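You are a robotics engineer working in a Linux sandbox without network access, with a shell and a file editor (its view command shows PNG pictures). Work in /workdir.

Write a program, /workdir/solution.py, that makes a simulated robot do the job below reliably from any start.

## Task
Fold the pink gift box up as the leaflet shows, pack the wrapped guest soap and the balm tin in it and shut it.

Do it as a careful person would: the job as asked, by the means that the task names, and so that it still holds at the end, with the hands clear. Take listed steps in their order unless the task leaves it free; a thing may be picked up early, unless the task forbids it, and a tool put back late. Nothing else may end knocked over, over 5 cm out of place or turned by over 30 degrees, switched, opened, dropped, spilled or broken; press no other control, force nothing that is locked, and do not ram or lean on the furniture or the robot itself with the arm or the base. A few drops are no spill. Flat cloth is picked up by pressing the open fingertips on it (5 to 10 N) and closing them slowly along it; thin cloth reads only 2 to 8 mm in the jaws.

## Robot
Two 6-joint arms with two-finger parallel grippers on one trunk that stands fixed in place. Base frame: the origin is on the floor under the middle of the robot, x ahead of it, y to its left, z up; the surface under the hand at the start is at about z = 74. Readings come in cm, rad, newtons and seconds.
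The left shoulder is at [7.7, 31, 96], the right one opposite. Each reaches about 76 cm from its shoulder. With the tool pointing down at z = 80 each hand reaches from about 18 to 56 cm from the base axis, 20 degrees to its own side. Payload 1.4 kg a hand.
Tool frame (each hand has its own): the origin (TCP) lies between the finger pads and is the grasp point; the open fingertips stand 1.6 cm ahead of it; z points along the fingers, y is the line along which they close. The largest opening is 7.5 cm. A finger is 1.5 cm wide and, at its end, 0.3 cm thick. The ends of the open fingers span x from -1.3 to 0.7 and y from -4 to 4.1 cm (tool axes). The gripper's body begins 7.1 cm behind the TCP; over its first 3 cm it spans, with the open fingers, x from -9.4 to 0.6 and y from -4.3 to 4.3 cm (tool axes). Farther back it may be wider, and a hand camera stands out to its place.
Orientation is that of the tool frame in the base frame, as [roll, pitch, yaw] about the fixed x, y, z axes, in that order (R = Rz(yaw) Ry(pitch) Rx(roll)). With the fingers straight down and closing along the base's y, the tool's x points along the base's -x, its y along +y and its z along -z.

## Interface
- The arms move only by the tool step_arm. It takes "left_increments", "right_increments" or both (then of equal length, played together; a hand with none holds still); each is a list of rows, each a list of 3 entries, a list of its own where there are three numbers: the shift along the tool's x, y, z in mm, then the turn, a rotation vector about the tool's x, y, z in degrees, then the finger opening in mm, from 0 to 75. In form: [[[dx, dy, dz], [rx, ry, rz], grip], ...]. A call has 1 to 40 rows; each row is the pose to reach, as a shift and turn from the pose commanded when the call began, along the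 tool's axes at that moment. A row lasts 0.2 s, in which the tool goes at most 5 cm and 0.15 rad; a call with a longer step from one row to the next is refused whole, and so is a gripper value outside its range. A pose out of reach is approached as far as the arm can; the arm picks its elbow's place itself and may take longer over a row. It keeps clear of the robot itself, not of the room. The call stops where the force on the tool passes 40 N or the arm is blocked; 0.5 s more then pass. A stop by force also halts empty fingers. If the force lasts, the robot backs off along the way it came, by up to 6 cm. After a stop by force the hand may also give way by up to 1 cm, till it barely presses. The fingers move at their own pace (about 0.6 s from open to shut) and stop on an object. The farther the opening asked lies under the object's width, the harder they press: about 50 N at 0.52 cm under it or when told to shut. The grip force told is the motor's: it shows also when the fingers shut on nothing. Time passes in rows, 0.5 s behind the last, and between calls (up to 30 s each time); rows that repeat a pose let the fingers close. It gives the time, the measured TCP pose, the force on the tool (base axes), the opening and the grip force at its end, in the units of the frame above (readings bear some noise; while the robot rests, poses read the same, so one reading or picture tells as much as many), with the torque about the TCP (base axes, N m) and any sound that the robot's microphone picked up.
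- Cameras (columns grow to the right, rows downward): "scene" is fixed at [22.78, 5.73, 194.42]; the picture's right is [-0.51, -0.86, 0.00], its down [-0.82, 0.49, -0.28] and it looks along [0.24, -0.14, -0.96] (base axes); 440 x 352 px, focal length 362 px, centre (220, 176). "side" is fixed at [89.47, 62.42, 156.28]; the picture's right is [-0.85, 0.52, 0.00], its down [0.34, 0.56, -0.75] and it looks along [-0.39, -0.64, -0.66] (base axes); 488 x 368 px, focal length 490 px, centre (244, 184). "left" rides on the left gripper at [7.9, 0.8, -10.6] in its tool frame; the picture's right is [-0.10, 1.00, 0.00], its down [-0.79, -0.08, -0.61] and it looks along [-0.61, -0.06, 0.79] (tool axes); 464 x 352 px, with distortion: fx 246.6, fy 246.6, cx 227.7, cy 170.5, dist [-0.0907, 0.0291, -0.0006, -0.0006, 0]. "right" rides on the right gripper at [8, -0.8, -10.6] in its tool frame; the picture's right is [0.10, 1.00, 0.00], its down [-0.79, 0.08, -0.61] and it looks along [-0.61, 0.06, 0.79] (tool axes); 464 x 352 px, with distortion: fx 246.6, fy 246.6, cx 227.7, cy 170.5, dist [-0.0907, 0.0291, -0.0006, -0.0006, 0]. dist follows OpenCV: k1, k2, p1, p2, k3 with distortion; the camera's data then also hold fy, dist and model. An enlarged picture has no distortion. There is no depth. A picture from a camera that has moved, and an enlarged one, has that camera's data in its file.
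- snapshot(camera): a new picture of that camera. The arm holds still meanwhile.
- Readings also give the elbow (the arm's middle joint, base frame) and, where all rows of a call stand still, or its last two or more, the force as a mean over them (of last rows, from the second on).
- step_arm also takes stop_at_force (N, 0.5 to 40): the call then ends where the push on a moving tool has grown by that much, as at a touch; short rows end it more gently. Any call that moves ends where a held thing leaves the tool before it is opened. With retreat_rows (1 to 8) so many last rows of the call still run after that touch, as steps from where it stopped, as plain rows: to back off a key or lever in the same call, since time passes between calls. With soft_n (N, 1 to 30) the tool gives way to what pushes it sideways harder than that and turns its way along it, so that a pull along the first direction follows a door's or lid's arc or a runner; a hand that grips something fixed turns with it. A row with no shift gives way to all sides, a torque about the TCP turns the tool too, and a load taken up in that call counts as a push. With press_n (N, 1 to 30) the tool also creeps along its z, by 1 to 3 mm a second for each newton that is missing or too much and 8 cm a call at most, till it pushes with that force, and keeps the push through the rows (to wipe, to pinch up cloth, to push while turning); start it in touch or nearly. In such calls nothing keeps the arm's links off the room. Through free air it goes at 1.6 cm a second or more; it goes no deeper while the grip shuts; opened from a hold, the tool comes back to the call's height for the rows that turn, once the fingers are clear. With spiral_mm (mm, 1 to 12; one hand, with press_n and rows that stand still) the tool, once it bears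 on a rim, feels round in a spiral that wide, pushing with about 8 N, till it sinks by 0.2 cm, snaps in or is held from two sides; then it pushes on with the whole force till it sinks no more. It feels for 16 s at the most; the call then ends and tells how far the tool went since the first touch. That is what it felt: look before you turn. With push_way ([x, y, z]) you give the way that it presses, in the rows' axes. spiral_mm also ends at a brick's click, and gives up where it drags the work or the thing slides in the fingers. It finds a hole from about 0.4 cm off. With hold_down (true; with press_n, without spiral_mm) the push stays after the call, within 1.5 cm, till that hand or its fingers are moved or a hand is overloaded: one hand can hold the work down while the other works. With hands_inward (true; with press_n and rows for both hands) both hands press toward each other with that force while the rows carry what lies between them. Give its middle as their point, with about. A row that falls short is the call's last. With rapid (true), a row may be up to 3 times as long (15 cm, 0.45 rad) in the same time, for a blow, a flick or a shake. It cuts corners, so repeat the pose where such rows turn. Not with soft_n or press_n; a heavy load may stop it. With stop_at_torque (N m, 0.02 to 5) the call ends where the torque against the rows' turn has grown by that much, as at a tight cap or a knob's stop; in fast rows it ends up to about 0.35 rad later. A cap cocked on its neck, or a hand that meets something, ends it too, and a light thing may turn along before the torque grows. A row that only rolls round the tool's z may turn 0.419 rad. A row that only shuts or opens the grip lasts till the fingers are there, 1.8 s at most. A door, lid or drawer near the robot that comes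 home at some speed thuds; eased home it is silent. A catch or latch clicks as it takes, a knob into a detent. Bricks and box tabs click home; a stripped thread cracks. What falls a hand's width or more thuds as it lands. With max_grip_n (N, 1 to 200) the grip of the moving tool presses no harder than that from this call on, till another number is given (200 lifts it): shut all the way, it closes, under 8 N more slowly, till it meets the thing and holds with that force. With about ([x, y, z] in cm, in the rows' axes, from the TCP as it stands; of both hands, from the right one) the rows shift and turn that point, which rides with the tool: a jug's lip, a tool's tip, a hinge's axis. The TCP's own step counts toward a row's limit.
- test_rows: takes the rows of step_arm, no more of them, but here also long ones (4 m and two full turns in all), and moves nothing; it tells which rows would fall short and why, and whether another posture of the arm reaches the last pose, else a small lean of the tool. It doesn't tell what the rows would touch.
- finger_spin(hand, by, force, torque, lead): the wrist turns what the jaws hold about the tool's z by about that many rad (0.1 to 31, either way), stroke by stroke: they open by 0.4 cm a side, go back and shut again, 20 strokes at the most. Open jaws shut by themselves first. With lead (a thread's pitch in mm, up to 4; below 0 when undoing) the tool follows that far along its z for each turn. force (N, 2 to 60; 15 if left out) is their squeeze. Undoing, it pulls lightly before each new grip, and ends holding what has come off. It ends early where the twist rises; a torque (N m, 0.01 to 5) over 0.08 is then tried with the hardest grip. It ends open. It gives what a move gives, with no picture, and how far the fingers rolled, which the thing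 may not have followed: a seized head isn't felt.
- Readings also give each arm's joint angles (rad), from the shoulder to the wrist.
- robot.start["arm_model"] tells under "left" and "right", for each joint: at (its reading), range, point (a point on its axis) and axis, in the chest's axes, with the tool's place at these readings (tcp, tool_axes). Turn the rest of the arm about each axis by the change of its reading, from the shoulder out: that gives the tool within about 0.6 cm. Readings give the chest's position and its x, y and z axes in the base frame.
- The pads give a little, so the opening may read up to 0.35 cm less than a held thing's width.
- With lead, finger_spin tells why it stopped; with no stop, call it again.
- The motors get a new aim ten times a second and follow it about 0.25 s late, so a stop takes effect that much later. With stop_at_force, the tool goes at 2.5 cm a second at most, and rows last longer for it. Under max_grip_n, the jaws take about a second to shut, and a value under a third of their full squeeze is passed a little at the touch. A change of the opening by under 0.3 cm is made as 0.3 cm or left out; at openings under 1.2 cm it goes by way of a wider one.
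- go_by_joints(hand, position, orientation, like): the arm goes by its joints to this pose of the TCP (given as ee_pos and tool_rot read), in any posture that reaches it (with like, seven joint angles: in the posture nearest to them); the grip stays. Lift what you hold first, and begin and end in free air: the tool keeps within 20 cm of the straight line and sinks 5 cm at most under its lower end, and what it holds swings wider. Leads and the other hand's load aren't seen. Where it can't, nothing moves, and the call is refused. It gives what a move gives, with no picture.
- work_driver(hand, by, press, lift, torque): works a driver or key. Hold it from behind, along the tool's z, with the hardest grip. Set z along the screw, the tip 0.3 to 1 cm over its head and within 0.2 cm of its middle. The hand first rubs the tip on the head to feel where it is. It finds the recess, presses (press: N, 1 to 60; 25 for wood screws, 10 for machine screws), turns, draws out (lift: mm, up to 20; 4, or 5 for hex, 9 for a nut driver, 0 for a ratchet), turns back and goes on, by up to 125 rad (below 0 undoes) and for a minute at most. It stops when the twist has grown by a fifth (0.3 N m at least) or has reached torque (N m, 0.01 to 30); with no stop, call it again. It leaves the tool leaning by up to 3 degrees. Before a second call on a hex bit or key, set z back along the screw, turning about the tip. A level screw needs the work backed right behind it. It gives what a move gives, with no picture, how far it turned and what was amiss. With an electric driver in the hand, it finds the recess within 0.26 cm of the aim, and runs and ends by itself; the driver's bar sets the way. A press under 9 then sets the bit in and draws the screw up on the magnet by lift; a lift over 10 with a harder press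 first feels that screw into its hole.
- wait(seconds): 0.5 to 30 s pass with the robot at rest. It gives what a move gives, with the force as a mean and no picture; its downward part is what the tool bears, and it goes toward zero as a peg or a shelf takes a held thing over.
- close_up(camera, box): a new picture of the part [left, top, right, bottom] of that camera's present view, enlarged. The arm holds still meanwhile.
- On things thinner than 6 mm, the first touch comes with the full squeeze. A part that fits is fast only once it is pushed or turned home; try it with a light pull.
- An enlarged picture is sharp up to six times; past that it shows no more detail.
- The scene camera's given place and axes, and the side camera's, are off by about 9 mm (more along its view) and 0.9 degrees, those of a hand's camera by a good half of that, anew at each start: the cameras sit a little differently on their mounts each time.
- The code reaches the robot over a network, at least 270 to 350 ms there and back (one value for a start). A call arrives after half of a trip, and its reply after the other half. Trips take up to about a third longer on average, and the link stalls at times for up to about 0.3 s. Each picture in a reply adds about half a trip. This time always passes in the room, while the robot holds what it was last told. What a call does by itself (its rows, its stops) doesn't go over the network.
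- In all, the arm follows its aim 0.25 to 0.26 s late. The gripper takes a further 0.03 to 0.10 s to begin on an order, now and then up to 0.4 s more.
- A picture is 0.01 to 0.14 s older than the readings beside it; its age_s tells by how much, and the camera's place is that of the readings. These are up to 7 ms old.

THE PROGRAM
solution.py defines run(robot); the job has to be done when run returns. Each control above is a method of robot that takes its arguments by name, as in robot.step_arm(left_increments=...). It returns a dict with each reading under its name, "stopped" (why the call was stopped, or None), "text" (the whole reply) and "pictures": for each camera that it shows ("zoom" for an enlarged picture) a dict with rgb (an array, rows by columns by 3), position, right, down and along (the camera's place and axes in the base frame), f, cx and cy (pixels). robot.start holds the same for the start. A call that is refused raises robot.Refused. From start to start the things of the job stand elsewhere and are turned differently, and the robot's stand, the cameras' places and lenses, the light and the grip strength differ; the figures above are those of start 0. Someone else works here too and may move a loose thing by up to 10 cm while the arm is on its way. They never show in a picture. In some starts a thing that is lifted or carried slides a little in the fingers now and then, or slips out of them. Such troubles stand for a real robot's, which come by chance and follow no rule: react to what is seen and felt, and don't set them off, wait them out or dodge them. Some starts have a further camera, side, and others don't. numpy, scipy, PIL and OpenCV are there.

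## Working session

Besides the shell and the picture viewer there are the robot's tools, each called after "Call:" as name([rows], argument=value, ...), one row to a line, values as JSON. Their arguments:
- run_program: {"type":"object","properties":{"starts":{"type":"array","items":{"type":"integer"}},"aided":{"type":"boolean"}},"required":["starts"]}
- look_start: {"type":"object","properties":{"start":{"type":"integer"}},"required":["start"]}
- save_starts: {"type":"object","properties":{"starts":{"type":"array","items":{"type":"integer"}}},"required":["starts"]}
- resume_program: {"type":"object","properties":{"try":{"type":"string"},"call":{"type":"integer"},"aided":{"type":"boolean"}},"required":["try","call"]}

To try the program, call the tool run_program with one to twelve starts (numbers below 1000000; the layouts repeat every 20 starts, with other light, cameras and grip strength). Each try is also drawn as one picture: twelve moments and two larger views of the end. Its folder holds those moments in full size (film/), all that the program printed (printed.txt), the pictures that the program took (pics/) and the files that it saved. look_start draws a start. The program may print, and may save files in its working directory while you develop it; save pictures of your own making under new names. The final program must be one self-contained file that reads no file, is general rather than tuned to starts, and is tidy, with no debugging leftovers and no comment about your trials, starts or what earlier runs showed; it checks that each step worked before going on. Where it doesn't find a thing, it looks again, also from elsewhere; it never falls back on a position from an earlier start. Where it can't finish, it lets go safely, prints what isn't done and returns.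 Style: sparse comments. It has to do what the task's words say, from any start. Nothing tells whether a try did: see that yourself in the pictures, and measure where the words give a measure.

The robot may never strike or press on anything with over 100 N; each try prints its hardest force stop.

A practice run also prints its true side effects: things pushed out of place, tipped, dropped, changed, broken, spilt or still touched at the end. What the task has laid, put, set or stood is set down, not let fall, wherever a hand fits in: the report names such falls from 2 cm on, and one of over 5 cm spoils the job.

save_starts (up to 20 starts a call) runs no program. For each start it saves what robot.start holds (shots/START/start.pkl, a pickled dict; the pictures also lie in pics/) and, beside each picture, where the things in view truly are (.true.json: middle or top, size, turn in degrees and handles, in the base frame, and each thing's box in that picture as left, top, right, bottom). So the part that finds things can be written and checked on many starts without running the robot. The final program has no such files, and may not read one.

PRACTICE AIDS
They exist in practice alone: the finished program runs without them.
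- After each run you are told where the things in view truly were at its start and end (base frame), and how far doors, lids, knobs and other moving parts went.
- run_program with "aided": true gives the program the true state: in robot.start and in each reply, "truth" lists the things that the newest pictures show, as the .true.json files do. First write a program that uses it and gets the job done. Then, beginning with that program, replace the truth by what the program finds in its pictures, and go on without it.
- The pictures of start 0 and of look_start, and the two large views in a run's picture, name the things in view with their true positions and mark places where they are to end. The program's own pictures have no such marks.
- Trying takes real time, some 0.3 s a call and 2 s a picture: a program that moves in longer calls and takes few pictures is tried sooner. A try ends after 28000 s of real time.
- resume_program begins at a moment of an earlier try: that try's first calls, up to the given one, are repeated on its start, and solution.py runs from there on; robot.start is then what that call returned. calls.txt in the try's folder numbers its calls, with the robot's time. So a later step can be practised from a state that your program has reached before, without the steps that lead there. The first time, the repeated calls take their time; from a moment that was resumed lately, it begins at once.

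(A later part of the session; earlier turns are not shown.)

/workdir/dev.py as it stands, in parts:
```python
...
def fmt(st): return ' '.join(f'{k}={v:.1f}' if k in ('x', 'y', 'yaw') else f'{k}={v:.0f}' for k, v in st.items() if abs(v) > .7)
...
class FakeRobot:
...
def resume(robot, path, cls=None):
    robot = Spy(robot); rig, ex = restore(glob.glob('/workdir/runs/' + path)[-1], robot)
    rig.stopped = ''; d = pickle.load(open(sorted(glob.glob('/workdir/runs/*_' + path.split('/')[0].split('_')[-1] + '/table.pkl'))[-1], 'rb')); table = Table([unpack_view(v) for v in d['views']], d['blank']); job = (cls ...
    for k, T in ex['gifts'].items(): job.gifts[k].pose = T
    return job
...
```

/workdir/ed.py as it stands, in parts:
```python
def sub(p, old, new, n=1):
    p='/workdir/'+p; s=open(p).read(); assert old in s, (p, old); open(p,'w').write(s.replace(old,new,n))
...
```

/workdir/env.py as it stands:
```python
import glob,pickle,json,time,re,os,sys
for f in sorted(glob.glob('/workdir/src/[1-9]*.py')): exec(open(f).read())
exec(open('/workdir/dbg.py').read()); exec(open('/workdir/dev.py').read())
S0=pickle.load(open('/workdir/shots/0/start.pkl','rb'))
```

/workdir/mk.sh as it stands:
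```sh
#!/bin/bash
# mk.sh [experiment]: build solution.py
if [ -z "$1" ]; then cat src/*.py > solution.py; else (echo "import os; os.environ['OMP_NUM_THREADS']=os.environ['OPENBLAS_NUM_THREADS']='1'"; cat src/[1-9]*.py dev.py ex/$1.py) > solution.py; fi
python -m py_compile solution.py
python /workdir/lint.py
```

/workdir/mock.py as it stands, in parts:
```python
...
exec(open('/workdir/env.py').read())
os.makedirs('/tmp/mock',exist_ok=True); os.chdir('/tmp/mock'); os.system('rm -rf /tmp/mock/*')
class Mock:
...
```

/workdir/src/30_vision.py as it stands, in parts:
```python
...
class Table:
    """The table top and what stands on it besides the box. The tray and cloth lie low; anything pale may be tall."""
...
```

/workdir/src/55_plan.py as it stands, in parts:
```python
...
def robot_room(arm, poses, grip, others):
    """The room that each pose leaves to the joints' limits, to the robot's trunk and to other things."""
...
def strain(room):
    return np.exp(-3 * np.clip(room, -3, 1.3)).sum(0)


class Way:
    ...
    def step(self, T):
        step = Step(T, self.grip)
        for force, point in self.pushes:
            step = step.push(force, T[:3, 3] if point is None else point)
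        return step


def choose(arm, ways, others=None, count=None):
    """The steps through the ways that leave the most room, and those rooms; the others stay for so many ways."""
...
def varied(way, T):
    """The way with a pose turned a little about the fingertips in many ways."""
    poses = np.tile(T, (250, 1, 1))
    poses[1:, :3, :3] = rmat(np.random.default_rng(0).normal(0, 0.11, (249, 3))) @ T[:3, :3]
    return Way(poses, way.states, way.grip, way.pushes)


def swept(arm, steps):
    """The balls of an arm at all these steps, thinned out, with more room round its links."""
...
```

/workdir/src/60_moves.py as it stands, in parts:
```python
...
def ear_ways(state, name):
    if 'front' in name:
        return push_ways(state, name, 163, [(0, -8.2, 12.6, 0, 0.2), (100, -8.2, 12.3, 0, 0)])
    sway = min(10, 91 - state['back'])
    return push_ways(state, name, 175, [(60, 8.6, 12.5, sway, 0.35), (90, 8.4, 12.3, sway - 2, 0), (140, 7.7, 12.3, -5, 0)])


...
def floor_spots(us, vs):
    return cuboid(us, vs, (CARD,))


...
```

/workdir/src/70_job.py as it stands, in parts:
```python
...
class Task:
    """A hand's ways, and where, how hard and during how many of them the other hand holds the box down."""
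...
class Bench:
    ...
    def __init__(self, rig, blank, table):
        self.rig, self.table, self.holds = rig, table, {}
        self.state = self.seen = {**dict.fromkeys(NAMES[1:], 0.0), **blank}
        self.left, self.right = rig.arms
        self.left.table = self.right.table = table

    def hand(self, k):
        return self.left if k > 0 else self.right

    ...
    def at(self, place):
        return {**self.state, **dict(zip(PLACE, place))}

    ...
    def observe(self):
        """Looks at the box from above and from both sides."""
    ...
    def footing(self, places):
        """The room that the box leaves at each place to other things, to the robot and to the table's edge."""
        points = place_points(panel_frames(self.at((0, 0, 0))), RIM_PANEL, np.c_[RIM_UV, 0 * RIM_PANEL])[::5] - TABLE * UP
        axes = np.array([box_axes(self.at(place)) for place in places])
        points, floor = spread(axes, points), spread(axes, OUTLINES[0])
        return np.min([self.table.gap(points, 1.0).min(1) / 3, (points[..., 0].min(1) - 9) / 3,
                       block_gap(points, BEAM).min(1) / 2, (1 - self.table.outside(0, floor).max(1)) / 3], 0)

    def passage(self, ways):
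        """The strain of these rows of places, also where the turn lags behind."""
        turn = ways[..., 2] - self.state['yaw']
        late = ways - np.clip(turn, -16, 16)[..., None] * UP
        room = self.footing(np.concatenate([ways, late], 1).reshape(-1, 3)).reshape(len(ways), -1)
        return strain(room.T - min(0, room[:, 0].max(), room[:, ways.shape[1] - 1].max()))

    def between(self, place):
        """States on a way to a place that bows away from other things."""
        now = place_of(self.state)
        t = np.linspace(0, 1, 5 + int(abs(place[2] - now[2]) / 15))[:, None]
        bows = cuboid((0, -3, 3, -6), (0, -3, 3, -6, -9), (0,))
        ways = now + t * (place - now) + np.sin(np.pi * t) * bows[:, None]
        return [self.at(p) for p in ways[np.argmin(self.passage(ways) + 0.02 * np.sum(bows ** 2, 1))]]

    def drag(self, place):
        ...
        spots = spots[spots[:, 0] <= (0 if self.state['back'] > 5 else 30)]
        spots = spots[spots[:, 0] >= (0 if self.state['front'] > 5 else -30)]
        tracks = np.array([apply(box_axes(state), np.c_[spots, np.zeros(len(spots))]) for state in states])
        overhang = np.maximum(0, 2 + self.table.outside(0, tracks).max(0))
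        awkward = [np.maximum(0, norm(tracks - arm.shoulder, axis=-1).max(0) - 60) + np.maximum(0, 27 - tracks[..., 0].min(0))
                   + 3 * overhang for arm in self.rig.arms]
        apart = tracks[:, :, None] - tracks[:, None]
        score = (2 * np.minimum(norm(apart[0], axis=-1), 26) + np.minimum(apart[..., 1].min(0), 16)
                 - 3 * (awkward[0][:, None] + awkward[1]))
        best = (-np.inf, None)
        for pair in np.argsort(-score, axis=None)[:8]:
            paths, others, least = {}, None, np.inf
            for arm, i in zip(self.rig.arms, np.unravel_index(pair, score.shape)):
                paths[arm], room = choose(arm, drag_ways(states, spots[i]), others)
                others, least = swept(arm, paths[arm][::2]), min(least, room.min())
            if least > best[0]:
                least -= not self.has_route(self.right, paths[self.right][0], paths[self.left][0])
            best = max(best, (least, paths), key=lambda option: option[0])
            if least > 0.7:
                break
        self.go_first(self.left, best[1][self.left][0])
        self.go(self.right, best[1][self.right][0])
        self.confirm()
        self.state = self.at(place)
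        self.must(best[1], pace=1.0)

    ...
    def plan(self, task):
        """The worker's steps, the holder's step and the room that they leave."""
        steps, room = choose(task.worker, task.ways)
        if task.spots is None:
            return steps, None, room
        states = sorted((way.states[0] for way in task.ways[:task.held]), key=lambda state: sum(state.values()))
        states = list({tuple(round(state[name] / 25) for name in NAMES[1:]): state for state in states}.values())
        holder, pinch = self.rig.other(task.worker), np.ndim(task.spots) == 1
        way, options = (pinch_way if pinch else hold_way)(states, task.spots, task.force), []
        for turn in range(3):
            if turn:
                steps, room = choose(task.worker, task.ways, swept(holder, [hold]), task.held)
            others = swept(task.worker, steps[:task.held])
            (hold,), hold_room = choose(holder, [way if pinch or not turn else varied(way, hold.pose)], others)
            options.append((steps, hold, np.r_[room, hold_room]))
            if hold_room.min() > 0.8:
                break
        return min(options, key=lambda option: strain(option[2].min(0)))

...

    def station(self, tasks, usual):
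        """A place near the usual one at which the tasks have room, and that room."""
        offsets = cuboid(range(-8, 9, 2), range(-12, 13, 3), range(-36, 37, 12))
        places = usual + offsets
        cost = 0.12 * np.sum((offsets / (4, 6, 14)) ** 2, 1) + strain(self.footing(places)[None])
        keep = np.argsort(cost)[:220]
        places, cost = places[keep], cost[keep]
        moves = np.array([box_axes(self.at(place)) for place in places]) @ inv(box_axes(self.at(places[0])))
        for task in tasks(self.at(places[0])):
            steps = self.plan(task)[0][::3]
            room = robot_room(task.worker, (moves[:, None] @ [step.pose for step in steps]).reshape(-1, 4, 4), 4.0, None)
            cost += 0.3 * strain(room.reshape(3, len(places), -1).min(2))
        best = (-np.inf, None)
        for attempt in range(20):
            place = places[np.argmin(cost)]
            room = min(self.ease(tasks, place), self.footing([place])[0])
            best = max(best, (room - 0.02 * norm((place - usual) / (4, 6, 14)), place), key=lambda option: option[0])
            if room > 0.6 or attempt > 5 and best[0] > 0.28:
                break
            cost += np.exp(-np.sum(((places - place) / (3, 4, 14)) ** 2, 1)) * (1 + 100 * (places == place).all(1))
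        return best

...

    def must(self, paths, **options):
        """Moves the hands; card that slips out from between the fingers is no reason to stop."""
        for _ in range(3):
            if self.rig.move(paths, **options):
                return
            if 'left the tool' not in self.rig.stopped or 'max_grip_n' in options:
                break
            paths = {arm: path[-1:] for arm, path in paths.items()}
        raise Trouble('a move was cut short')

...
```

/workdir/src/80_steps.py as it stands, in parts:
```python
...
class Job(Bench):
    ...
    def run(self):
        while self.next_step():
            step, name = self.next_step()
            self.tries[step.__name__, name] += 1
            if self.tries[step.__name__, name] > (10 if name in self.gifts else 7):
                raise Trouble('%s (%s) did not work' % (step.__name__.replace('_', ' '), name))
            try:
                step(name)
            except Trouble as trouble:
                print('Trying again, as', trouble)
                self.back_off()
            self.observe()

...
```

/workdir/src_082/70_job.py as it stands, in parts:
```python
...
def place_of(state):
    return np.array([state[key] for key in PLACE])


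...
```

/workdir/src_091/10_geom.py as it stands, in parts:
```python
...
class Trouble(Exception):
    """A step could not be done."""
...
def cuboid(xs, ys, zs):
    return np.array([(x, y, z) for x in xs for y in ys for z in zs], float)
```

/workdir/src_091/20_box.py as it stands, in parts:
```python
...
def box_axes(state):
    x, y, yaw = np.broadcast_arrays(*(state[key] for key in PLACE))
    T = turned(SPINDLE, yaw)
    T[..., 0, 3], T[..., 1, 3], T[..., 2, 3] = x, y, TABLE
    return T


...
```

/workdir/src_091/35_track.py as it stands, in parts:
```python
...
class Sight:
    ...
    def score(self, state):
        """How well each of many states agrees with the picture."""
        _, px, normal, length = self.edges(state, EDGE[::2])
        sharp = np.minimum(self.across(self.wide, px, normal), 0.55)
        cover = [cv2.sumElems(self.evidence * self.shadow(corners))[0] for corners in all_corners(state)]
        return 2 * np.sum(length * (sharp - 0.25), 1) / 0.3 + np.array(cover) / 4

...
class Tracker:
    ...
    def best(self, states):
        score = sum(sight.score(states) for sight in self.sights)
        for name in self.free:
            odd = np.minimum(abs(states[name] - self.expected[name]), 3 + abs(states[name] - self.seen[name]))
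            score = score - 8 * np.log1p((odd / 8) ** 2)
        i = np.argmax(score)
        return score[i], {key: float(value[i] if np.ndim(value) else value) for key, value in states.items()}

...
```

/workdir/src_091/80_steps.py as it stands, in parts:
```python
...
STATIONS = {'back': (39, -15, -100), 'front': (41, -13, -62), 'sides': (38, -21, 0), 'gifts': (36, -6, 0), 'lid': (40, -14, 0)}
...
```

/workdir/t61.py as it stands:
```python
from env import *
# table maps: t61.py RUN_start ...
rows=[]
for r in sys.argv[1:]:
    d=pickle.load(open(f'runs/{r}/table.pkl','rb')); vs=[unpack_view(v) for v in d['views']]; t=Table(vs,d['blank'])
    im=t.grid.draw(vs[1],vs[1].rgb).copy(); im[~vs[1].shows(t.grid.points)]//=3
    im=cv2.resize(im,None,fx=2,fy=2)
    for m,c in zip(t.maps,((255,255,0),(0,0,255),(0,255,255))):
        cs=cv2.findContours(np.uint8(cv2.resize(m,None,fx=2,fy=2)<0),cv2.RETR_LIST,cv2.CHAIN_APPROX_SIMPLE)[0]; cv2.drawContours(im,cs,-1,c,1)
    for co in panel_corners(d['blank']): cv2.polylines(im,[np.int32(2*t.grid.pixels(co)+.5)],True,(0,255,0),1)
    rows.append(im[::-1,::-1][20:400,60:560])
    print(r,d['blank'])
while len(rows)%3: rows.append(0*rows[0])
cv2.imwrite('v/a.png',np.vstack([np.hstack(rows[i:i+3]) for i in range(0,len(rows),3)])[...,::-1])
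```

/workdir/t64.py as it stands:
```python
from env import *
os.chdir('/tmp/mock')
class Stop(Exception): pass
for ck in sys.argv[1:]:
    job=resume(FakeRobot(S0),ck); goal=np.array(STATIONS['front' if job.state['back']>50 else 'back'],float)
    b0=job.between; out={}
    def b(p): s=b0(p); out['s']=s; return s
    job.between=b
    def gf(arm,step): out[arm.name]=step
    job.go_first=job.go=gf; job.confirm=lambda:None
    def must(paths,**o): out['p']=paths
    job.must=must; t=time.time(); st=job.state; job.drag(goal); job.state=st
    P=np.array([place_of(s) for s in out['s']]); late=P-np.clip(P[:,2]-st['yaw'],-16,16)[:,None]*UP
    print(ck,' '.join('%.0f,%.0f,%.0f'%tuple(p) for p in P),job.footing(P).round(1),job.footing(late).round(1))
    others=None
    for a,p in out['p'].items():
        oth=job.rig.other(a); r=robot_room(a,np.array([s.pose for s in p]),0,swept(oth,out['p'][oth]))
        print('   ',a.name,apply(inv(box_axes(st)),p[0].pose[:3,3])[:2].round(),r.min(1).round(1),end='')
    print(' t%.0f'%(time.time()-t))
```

```bash
cd /workdir; export OMP_NUM_THREADS=1 OPENBLAS_NUM_THREADS=1; python - <<'EOF'
from ed import *
sub('src/70_job.py',"np.argsort(-score, axis=None)[:8]:","np.argsort(-score, axis=None)[:24]:")
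sub('src/70_job.py',"            if least > 0.7:\n                break\n        self.go_first","            if best[0] > 0.75 - 0.02 * rank:\n                break\n        self.go_first")
sub('src/70_job.py',"for pair in np.argsort(-score, axis=None)[:24]:","for rank, pair in enumerate(np.argsort(-score, axis=None)[:24]):")
EOF
(python t64.py 091_start14/ck_0049.pkl 091_start16/ck_0193.pkl 091_start8/ck_0191.pkl 091_start10/ck_0189.pkl  091_start11/ck_0178.pkl | grep left > /tmp/a.txt &) ; sed -i "s#os.makedirs('/tmp/mock',exist_ok=True); os.chdir('/tmp/mock'); os.system('rm -rf /tmp/mock/\*')#os.makedirs('/tmp/mock',exist_ok=True); os.chdir('/tmp/mock'); os.system('rm -f /tmp/mock/*.txt')#" mock.py; time python mock.py 091_start16/ck_0193.pkl 10; cat /tmp/a.txt; tr -s ' \n' ' ' < /tmp/mock/log.txt | grep -o "# [a-z_]* [a-zA-Z ]*\|room \[[^]]*\] \[[^]]*\]\|carry \[[^]]*\]\|drag \[[^]]*\]\|!!" | tr '\n' ' ' | sed 's/# /\n/g'
```

```text
DONE None t=547 n=810 cpu=219 {('fold_wing', 'wingL'): 2, ('fold_wing', 'wingR'): 2}
808 t545]

    left [ 0. 19.] [0.9 0.9 0.4]    right [  0. -12.] [2.6 1.4 0.1] t6
    left [ 0. 12.] [1.1 5.6 0.5]    right [  0. -12.] [1.5 0.7 0.7] t31
    left [-9. 11.] [1.4 4.3 0.8]    right [ -9. -11.] [1.7 0.6 0.4] t23
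    left [-9. 11.] [1.2 5.1 0.9]    right [ -9. -11.] [2.4 0.6 0.7] t11
    left [ 0. 19.] [0.5 5.6 0.7]    right [  0. -12.] [2.7 0.6 0.9] t29
drag [ 39. -15. -100.] 
raise_wall front drag  drag [ 41. -13. -62.] drag [ 41. -13. -62.] drag [ 41. -13. -62.] room [1.7 2.3 0.5 1. ] [1.3 1.4 0.5 1. ] 
crease_wall front room  drag [ 41. -13. -62.] 
fold_ear front earL carry  room [2.6 1.3 2. 1. ] [2.8 3.4 1.5 2.3] 
fold_ear back earL room  
fold_ear front earR room  
fold_ear back earR carry  room [1.1 1. 2. 0.3] [-0.2 3.8 2. -0.6] 
raise_side outerL room  
roll_side innerL carry  room [0.8 1.7 2. 0.3] [1.5 3.4 1. 1.3] 
lock_side topL  
raise_side outerR room  
roll_side innerR room  
lock_side topR  
pack tin carry  
pack soap  
fold_wing wingL room  
fold_wing wingL room  
fold_wing wingR room  
fold_wing wingR room  
lower_lid lid room  
crease_tuck tuck room  
tuck_in tuck room  
press_lid lid  
real	3m40.415s
user	3m37.228s
sys	0m1.589s
```

```bash
cd /workdir; tr -s ' \n' ' ' < /tmp/mock/log.txt | grep -o "# [a-z_]* \(front \|back \)\?[a-zA-Z]*\|room \[[^]]*\] \[[^]]*\]\|carry \[[^]]*\]\|drag \[[^]]*\]\|!!\|=> [^#[]*" | tr '\n' ' ' | sed 's/# /\n/g' | cut -c1-200
```

```text
drag [ 39. -15. -100.] 
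raise_wall front drag drag [ 41. -13. -62.] drag [ 41. -13. -62.] => x=41.0 yaw=-62.0  drag [ 41. -13. -62.] room [1.7 2.3 0.5 1. ] [1.3 1.4 0.5 1. ] => front=45  
crease_wall front room drag [ 41. -13. -62.] => front=88  
fold_ear front earL carry [ 38. -21. 0.] => front=90 x=38.0 y=-21.0 yaw=0.0  room [2.6 1.3 2. 1. ] [2.8 3.4 1.5 2.3] => feL=85  
fold_ear back earL room [0.7 2.5 0.9 0.3] [0.8 3.1 1. 0.5] => beL=85  
fold_ear front earR room [2.3 1.2 2. 0.8] [1. 2.2 2. 2.8] => feR=85  
fold_ear back earR carry [ 32. -21. 0.] => x=32.0  room [1.1 1. 2. 0.3] [-0.2 3.8 2. -0.6] => beR=85  
raise_side outerL room [2.6 1.4 1.3 0.6] [1.6 1.5 1.4 0.6] => oL=45  
roll_side innerL carry [ 38. -21. 0.] => x=38.0  room [0.8 1.7 2. 0.3] [1.5 3.4 1. 1.3] => feL=90 beL=90 oL=90 tL=90 iL=90  
lock_side topL =>  
raise_side outerR room [1.1 2.7 0.6 1.4] [0.8 2.5 0.7 0.5] => oR=45  
roll_side innerR room [1. 1.6 2. 0.1] [1. 2.2 1. 2.7] => feR=90 beR=90 oR=90 tR=90 iR=90  
lock_side topR =>  
pack tin carry [36. -6. 0.] => x=36.0 y=-6.0  =>  =>  
pack soap =>  =>  
fold_wing wingL room [2. 1.7 2. 2.7] [0.9 2. 0.9 1.9] => wL=50  
fold_wing wingL room [1.8 2.4 2. 1.4] [2.3 2.4 2. 3. ] => wL=90  
fold_wing wingR room [1.3 2.5 2. 1.7] [1. 2.2 0.6 1.6] => wR=50  
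fold_wing wingR room [1.5 2.1 2. 1.4] [2. 2.6 1.9 1.4] => wR=90  
lower_lid lid room [1. 1.4 2. 0.8] [1.3 4.5 2. 1.4] => lid=48  
crease_tuck tuck room [2.1 1.2 2. 1.1] [1.3 4.5 1.4 3.3] => lid=46 tuck=53  
tuck_in tuck room [2.3 0.9 2. 1.7] [0.9 5.6 0.9 2.6] => lid=91 tuck=88  
press_lid lid =>  
```

```bash
cd /workdir; export OMP_NUM_THREADS=1 OPENBLAS_NUM_THREADS=1; cat > t65.py <<'EOF'
from env import *
os.chdir('/tmp/mock')
job=resume(FakeRobot(S0),'091_start16/ck_0450.pkl'); name='back earR'; k=-1
job.state={**job.state,'front':89.3,'back':float(sys.argv[1]),'back earL':85}; print(fmt(job.state))
task=lambda s:[Task(job.hand(k),ear_ways(s,name),floor_spots((-3,0),(0,-2*k)),force=22)]
e0=job.ease
def ease(tasks,place):
    r=job.plan(tasks(job.at(place))[0])[2]; print(place,r[:-1].min(0).round(1),r[-1].round(1),job.footing([place]).round(1)); return (r+(0,0,.25,.5)).min()
job.ease=ease
print(job.station(task,np.array(STATIONS['sides'],float)))
EOF
python t65.py 83 > /tmp/a.txt & python t65.py 76; wait; cat /tmp/a.txt
```

```text
front=89 back=76 lid=-5 tuck=-1 front earL=83 back earL=85 front earR=82 back earR=-24 x=37.2 y=-21.0
[ 38. -21.   0.] [ 0.7  2.2  0.8 -0.1] [0.2 2.9 0.8 0.7] [4.]
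[ 36. -15.   0.] [0.8 2.4 2.  0.4] [0.8 0.9 0.9 0.6] [3.3]
(np.float64(0.7773436344501451), array([ 36., -15.,   0.]))
front=89 back=83 lid=-5 tuck=-1 front earL=83 back earL=85 front earR=82 back earR=-24 x=37.2 y=-21.0
[ 38. -21.   0.] [0.8 2.7 2.  0.2] [0.2 2.8 1.9 0.8] [4.]
[ 36. -15.   0.] [0.9 1.8 2.  0.3] [0.8 2.5 1.4 1.2] [3.3]
(np.float64(0.7956050661509054), array([ 36., -15.,   0.]))
```

```bash
cd /workdir; export OMP_NUM_THREADS=1 OPENBLAS_NUM_THREADS=1; sed -i "s/'back earL':85}/'back earL':85,'lid':float(sys.argv[2]),'front earR':85,'front earL':85}/" t65.py; python t65.py 90 -7 > /tmp/a.txt & python t65.py 87 -7; wait; cat /tmp/a.txt
```

```text
front=89 back=87 lid=-7 tuck=-1 front earL=85 back earL=85 front earR=85 back earR=-24 x=37.2 y=-21.0
[ 38. -21.   0.] [1.6 2.6 2.  0.2] [0.2 3.  2.  0.8] [4.]
[ 36. -15.   0.] [0.9 2.  1.6 0.4] [1.2 2.5 1.5 0.8] [3.3]
(np.float64(0.8395971475458074), array([ 36., -15.,   0.]))
front=89 back=90 lid=-7 tuck=-1 front earL=85 back earL=85 front earR=85 back earR=-24 x=37.2 y=-21.0
[ 38. -21.   0.] [1.6 2.6 2.  0.3] [0.2 3.  2.  0.8] [4.]
[ 36. -15.   0.] [0.5 2.  0.9 0.4] [1.  2.1 1.  0.8] [3.3]
[ 36. -27.   0.] [0.8 2.  2.  0.3] [-0.9  0.6  2.   0.1] [3.3]
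[ 42. -15.   0.] [1.  3.6 1.6 0.3] [0.4 2.4 1.5 0.9] [4.9]
[ 42. -24. -12.] [1.2 3.2 2.  0.5] [-0.8  3.8  2.   0.1] [4.7]
[ 32. -21.   0.] [1.1 0.8 1.7 0.4] [0.7 1.9 1.9 1. ] [2.]
(np.float64(0.6943420924083787), array([ 32., -21.,   0.]))
```

```bash
cd /workdir; export OMP_NUM_THREADS=1 OPENBLAS_NUM_THREADS=1; python - <<'EOF'
from ed import *
p='src/70_job.py'
between(p,"        for turn in range(3):\n            if turn:","        return min(options, key=lambda option: strain(option[2].min(0)))",'''        for turn in range(5):
            if turn == 3:
                (hold,), _ = choose(holder, [way])
            if turn:
                steps, room = choose(task.worker, task.ways, swept(holder, [hold]), task.held)
            others = swept(task.worker, steps[:task.held])
            (hold,), hold_room = choose(holder, [way if pinch or turn % 3 == 0 else varied(way, hold.pose)], others)
            options.append((steps, hold, np.r_[room, hold_room]))
            if hold_room.min() > (0.8 if turn < 2 else 0.3):
                break
''')
between(p,"    def station(self, tasks, usual):","    def must(self",'''    def station(self, tasks, usual, shunned):
        """A place near the usual one, and not near the shunned ones, at which the tasks have room; and that room."""
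        def nearness(place):
            return np.exp(-np.sum(((places - place) / (3, 4, 14)) ** 2, 1))

        offsets = cuboid(range(-8, 9, 2), range(-12, 13, 3), range(-36, 37, 12))
        places = usual + offsets
        cost = 0.12 * np.sum((offsets / (4, 6, 14)) ** 2, 1) + strain(self.footing(places)[None]) + 9 * sum(map(nearness, shunned))
        keep = np.argsort(cost)[:220]
        places, cost = places[keep], cost[keep]
        moves = np.array([box_axes(self.at(place)) for place in places]) @ inv(box_axes(self.at(places[0])))
        for task in tasks(self.at(places[0])):
            steps = self.plan(task)[0][::3]
            room = robot_room(task.worker, (moves[:, None] @ [step.pose for step in steps]).reshape(-1, 4, 4), 4.0, None)
            cost += 0.3 * strain(room.reshape(3, len(places), -1).min(2))
        best = (-np.inf, None)
        for attempt in range(20):
            place = places[np.argmin(cost)]
            room = min(self.ease(tasks, place), self.footing([place])[0])
            best = max(best, (room - 0.02 * norm((place - usual) / (4, 6, 14)), place), key=lambda option: option[0])
            if room > 0.6 or attempt > 5 and best[0] > 0.28:
                break
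            cost += nearness(place) * (1 + 100 * (places == place).all(1))
        return best

    def bring(self, tasks, usual):
        """Moves the box till the tasks have room; where they keep failing, it is moved elsewhere."""
        goal, close, shunned = None, 0, [place_of(self.state)] * (self.failures in (3, 5))
        for moves in range(9):
            now = place_of(self.state)
            room = self.ease(tasks, now) if abs(now[2] - usual[2]) < 42 and (moves or not shunned) else -9
            if room > 0.5 and (abs(now - usual) < (9, 13, 12)).all():
                return
            if goal is not None:
                close += sum((abs(now - goal) < near).all() for near in ((2.5, 2.5, 8), (0.8, 1, 3)))
            if goal is None or close > 1 and room < min(0.1, best - 0.3):
                shunned += [goal] * (goal is not None)
                (best, goal), close = self.station(tasks, np.array(usual, float), shunned), 0
            turn = abs(now[2] - goal[2])
            if room > best - 0.15 and turn < 20 or room > 0.5 and turn < 9 or close > 1:
                return
            (self.carry if self.state['front'] > 50 else self.drag)(goal)
            self.observe()
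        raise Trouble('the box could not be moved into reach')

''')
sub(p,"self.rig, self.table, self.holds = rig, table, {}","self.rig, self.table, self.holds, self.failures = rig, table, {}, 0")
sub(p,"                 - 3 * (awkward[0][:, None] + awkward[1]))\n","                 - 3 * (awkward[0][:, None] + awkward[1]))\n        score += np.random.default_rng(self.failures).normal(0, 2 * self.failures, score.shape)\n")
sub('src/80_steps.py',"""            self.tries[step.__name__, name] += 1
            if self.tries[step.__name__, name] > (10 if name in self.gifts else 7):
""","""            self.failures = self.tries[step.__name__, name]
            self.tries[step.__name__, name] += 1
            if self.failures >= (10 if name in self.gifts else 7):
""")
EOF
grep -n "failures" src/*.py; (time python mock.py 091_start16/ck_0193.pkl 10) 2>&1 | grep -v "^$\|user\|sys";  cat > ml.sh <<'EOF'
tr -s ' \n' ' ' < /tmp/mock/log.txt | grep -o "# [a-z_]* \(front ear\|back ear\)\?[a-zA-Z]*\|room \[[^]]*\] \[[^]]*\]\|carry \[[^]]*\]\|drag \[[^]]*\]\|!!" | tr '\n' ' ' | sed 's/# /\n/g' | cut -c1-200
EOF
chmod +x ml.sh; ./ml.sh | head -12
```

```text
src/70_job.py:22:        self.rig, self.table, self.holds, self.failures = rig, table, {}, 0
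src/70_job.py:174:        score += np.random.default_rng(self.failures).normal(0, 2 * self.failures, score.shape)
src/70_job.py:266:        goal, close, shunned = None, 0, [place_of(self.state)] * (self.failures in (3, 5))
src/80_steps.py:63:            self.failures = self.tries[step.__name__, name]
src/80_steps.py:65:            if self.failures >= (10 if name in self.gifts else 7):
DONE None t=546 n=809 cpu=261 {('fold_wing', 'wingL'): 2, ('fold_wing', 'wingR'): 2}
807 t544]
real	4m22.778s

raise_wall front drag [ 41. -13. -62.] room [1.7 2.3 0.5 1. ] [1.3 1.4 0.5 1. ] 
crease_wall front room [1.6 2.6 1.1 1.1] [1.5 1.4 1. 1.1] 
fold_ear front earL carry [ 38. -21. 0.] room [2.6 1.3 2. 1. ] [2.8 3.4 1.5 2.3] 
fold_ear back earL room [0.7 2.5 0.9 0.3] [0.8 3.1 1. 0.5] 
fold_ear front earR room [2.3 1.2 2. 0.8] [1. 2.2 2. 2.8] 
fold_ear back earR carry [ 32. -21. 0.] room [1.1 1. 0.8 0.3] [0.7 2.2 0.8 0.3] 
raise_side outerL room [2.6 1.4 1.3 0.6] [1.6 1.5 1.4 0.6] 
roll_side innerL carry [ 38. -21. 0.] room [0.8 1.7 2. 0.3] [1.5 3.4 1. 1.3] 
lock_side topL 
raise_side outerR room [1.1 2.7 0.6 1.4] [0.8 2.5 0.7 0.5] 
roll_side innerR room [1. 1.6 2. 0.1] [1. 2.2 1. 2.7] 
```

```bash
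cd /workdir
./mk.sh full; cp -r src src_092
```

```text
(no output)
```

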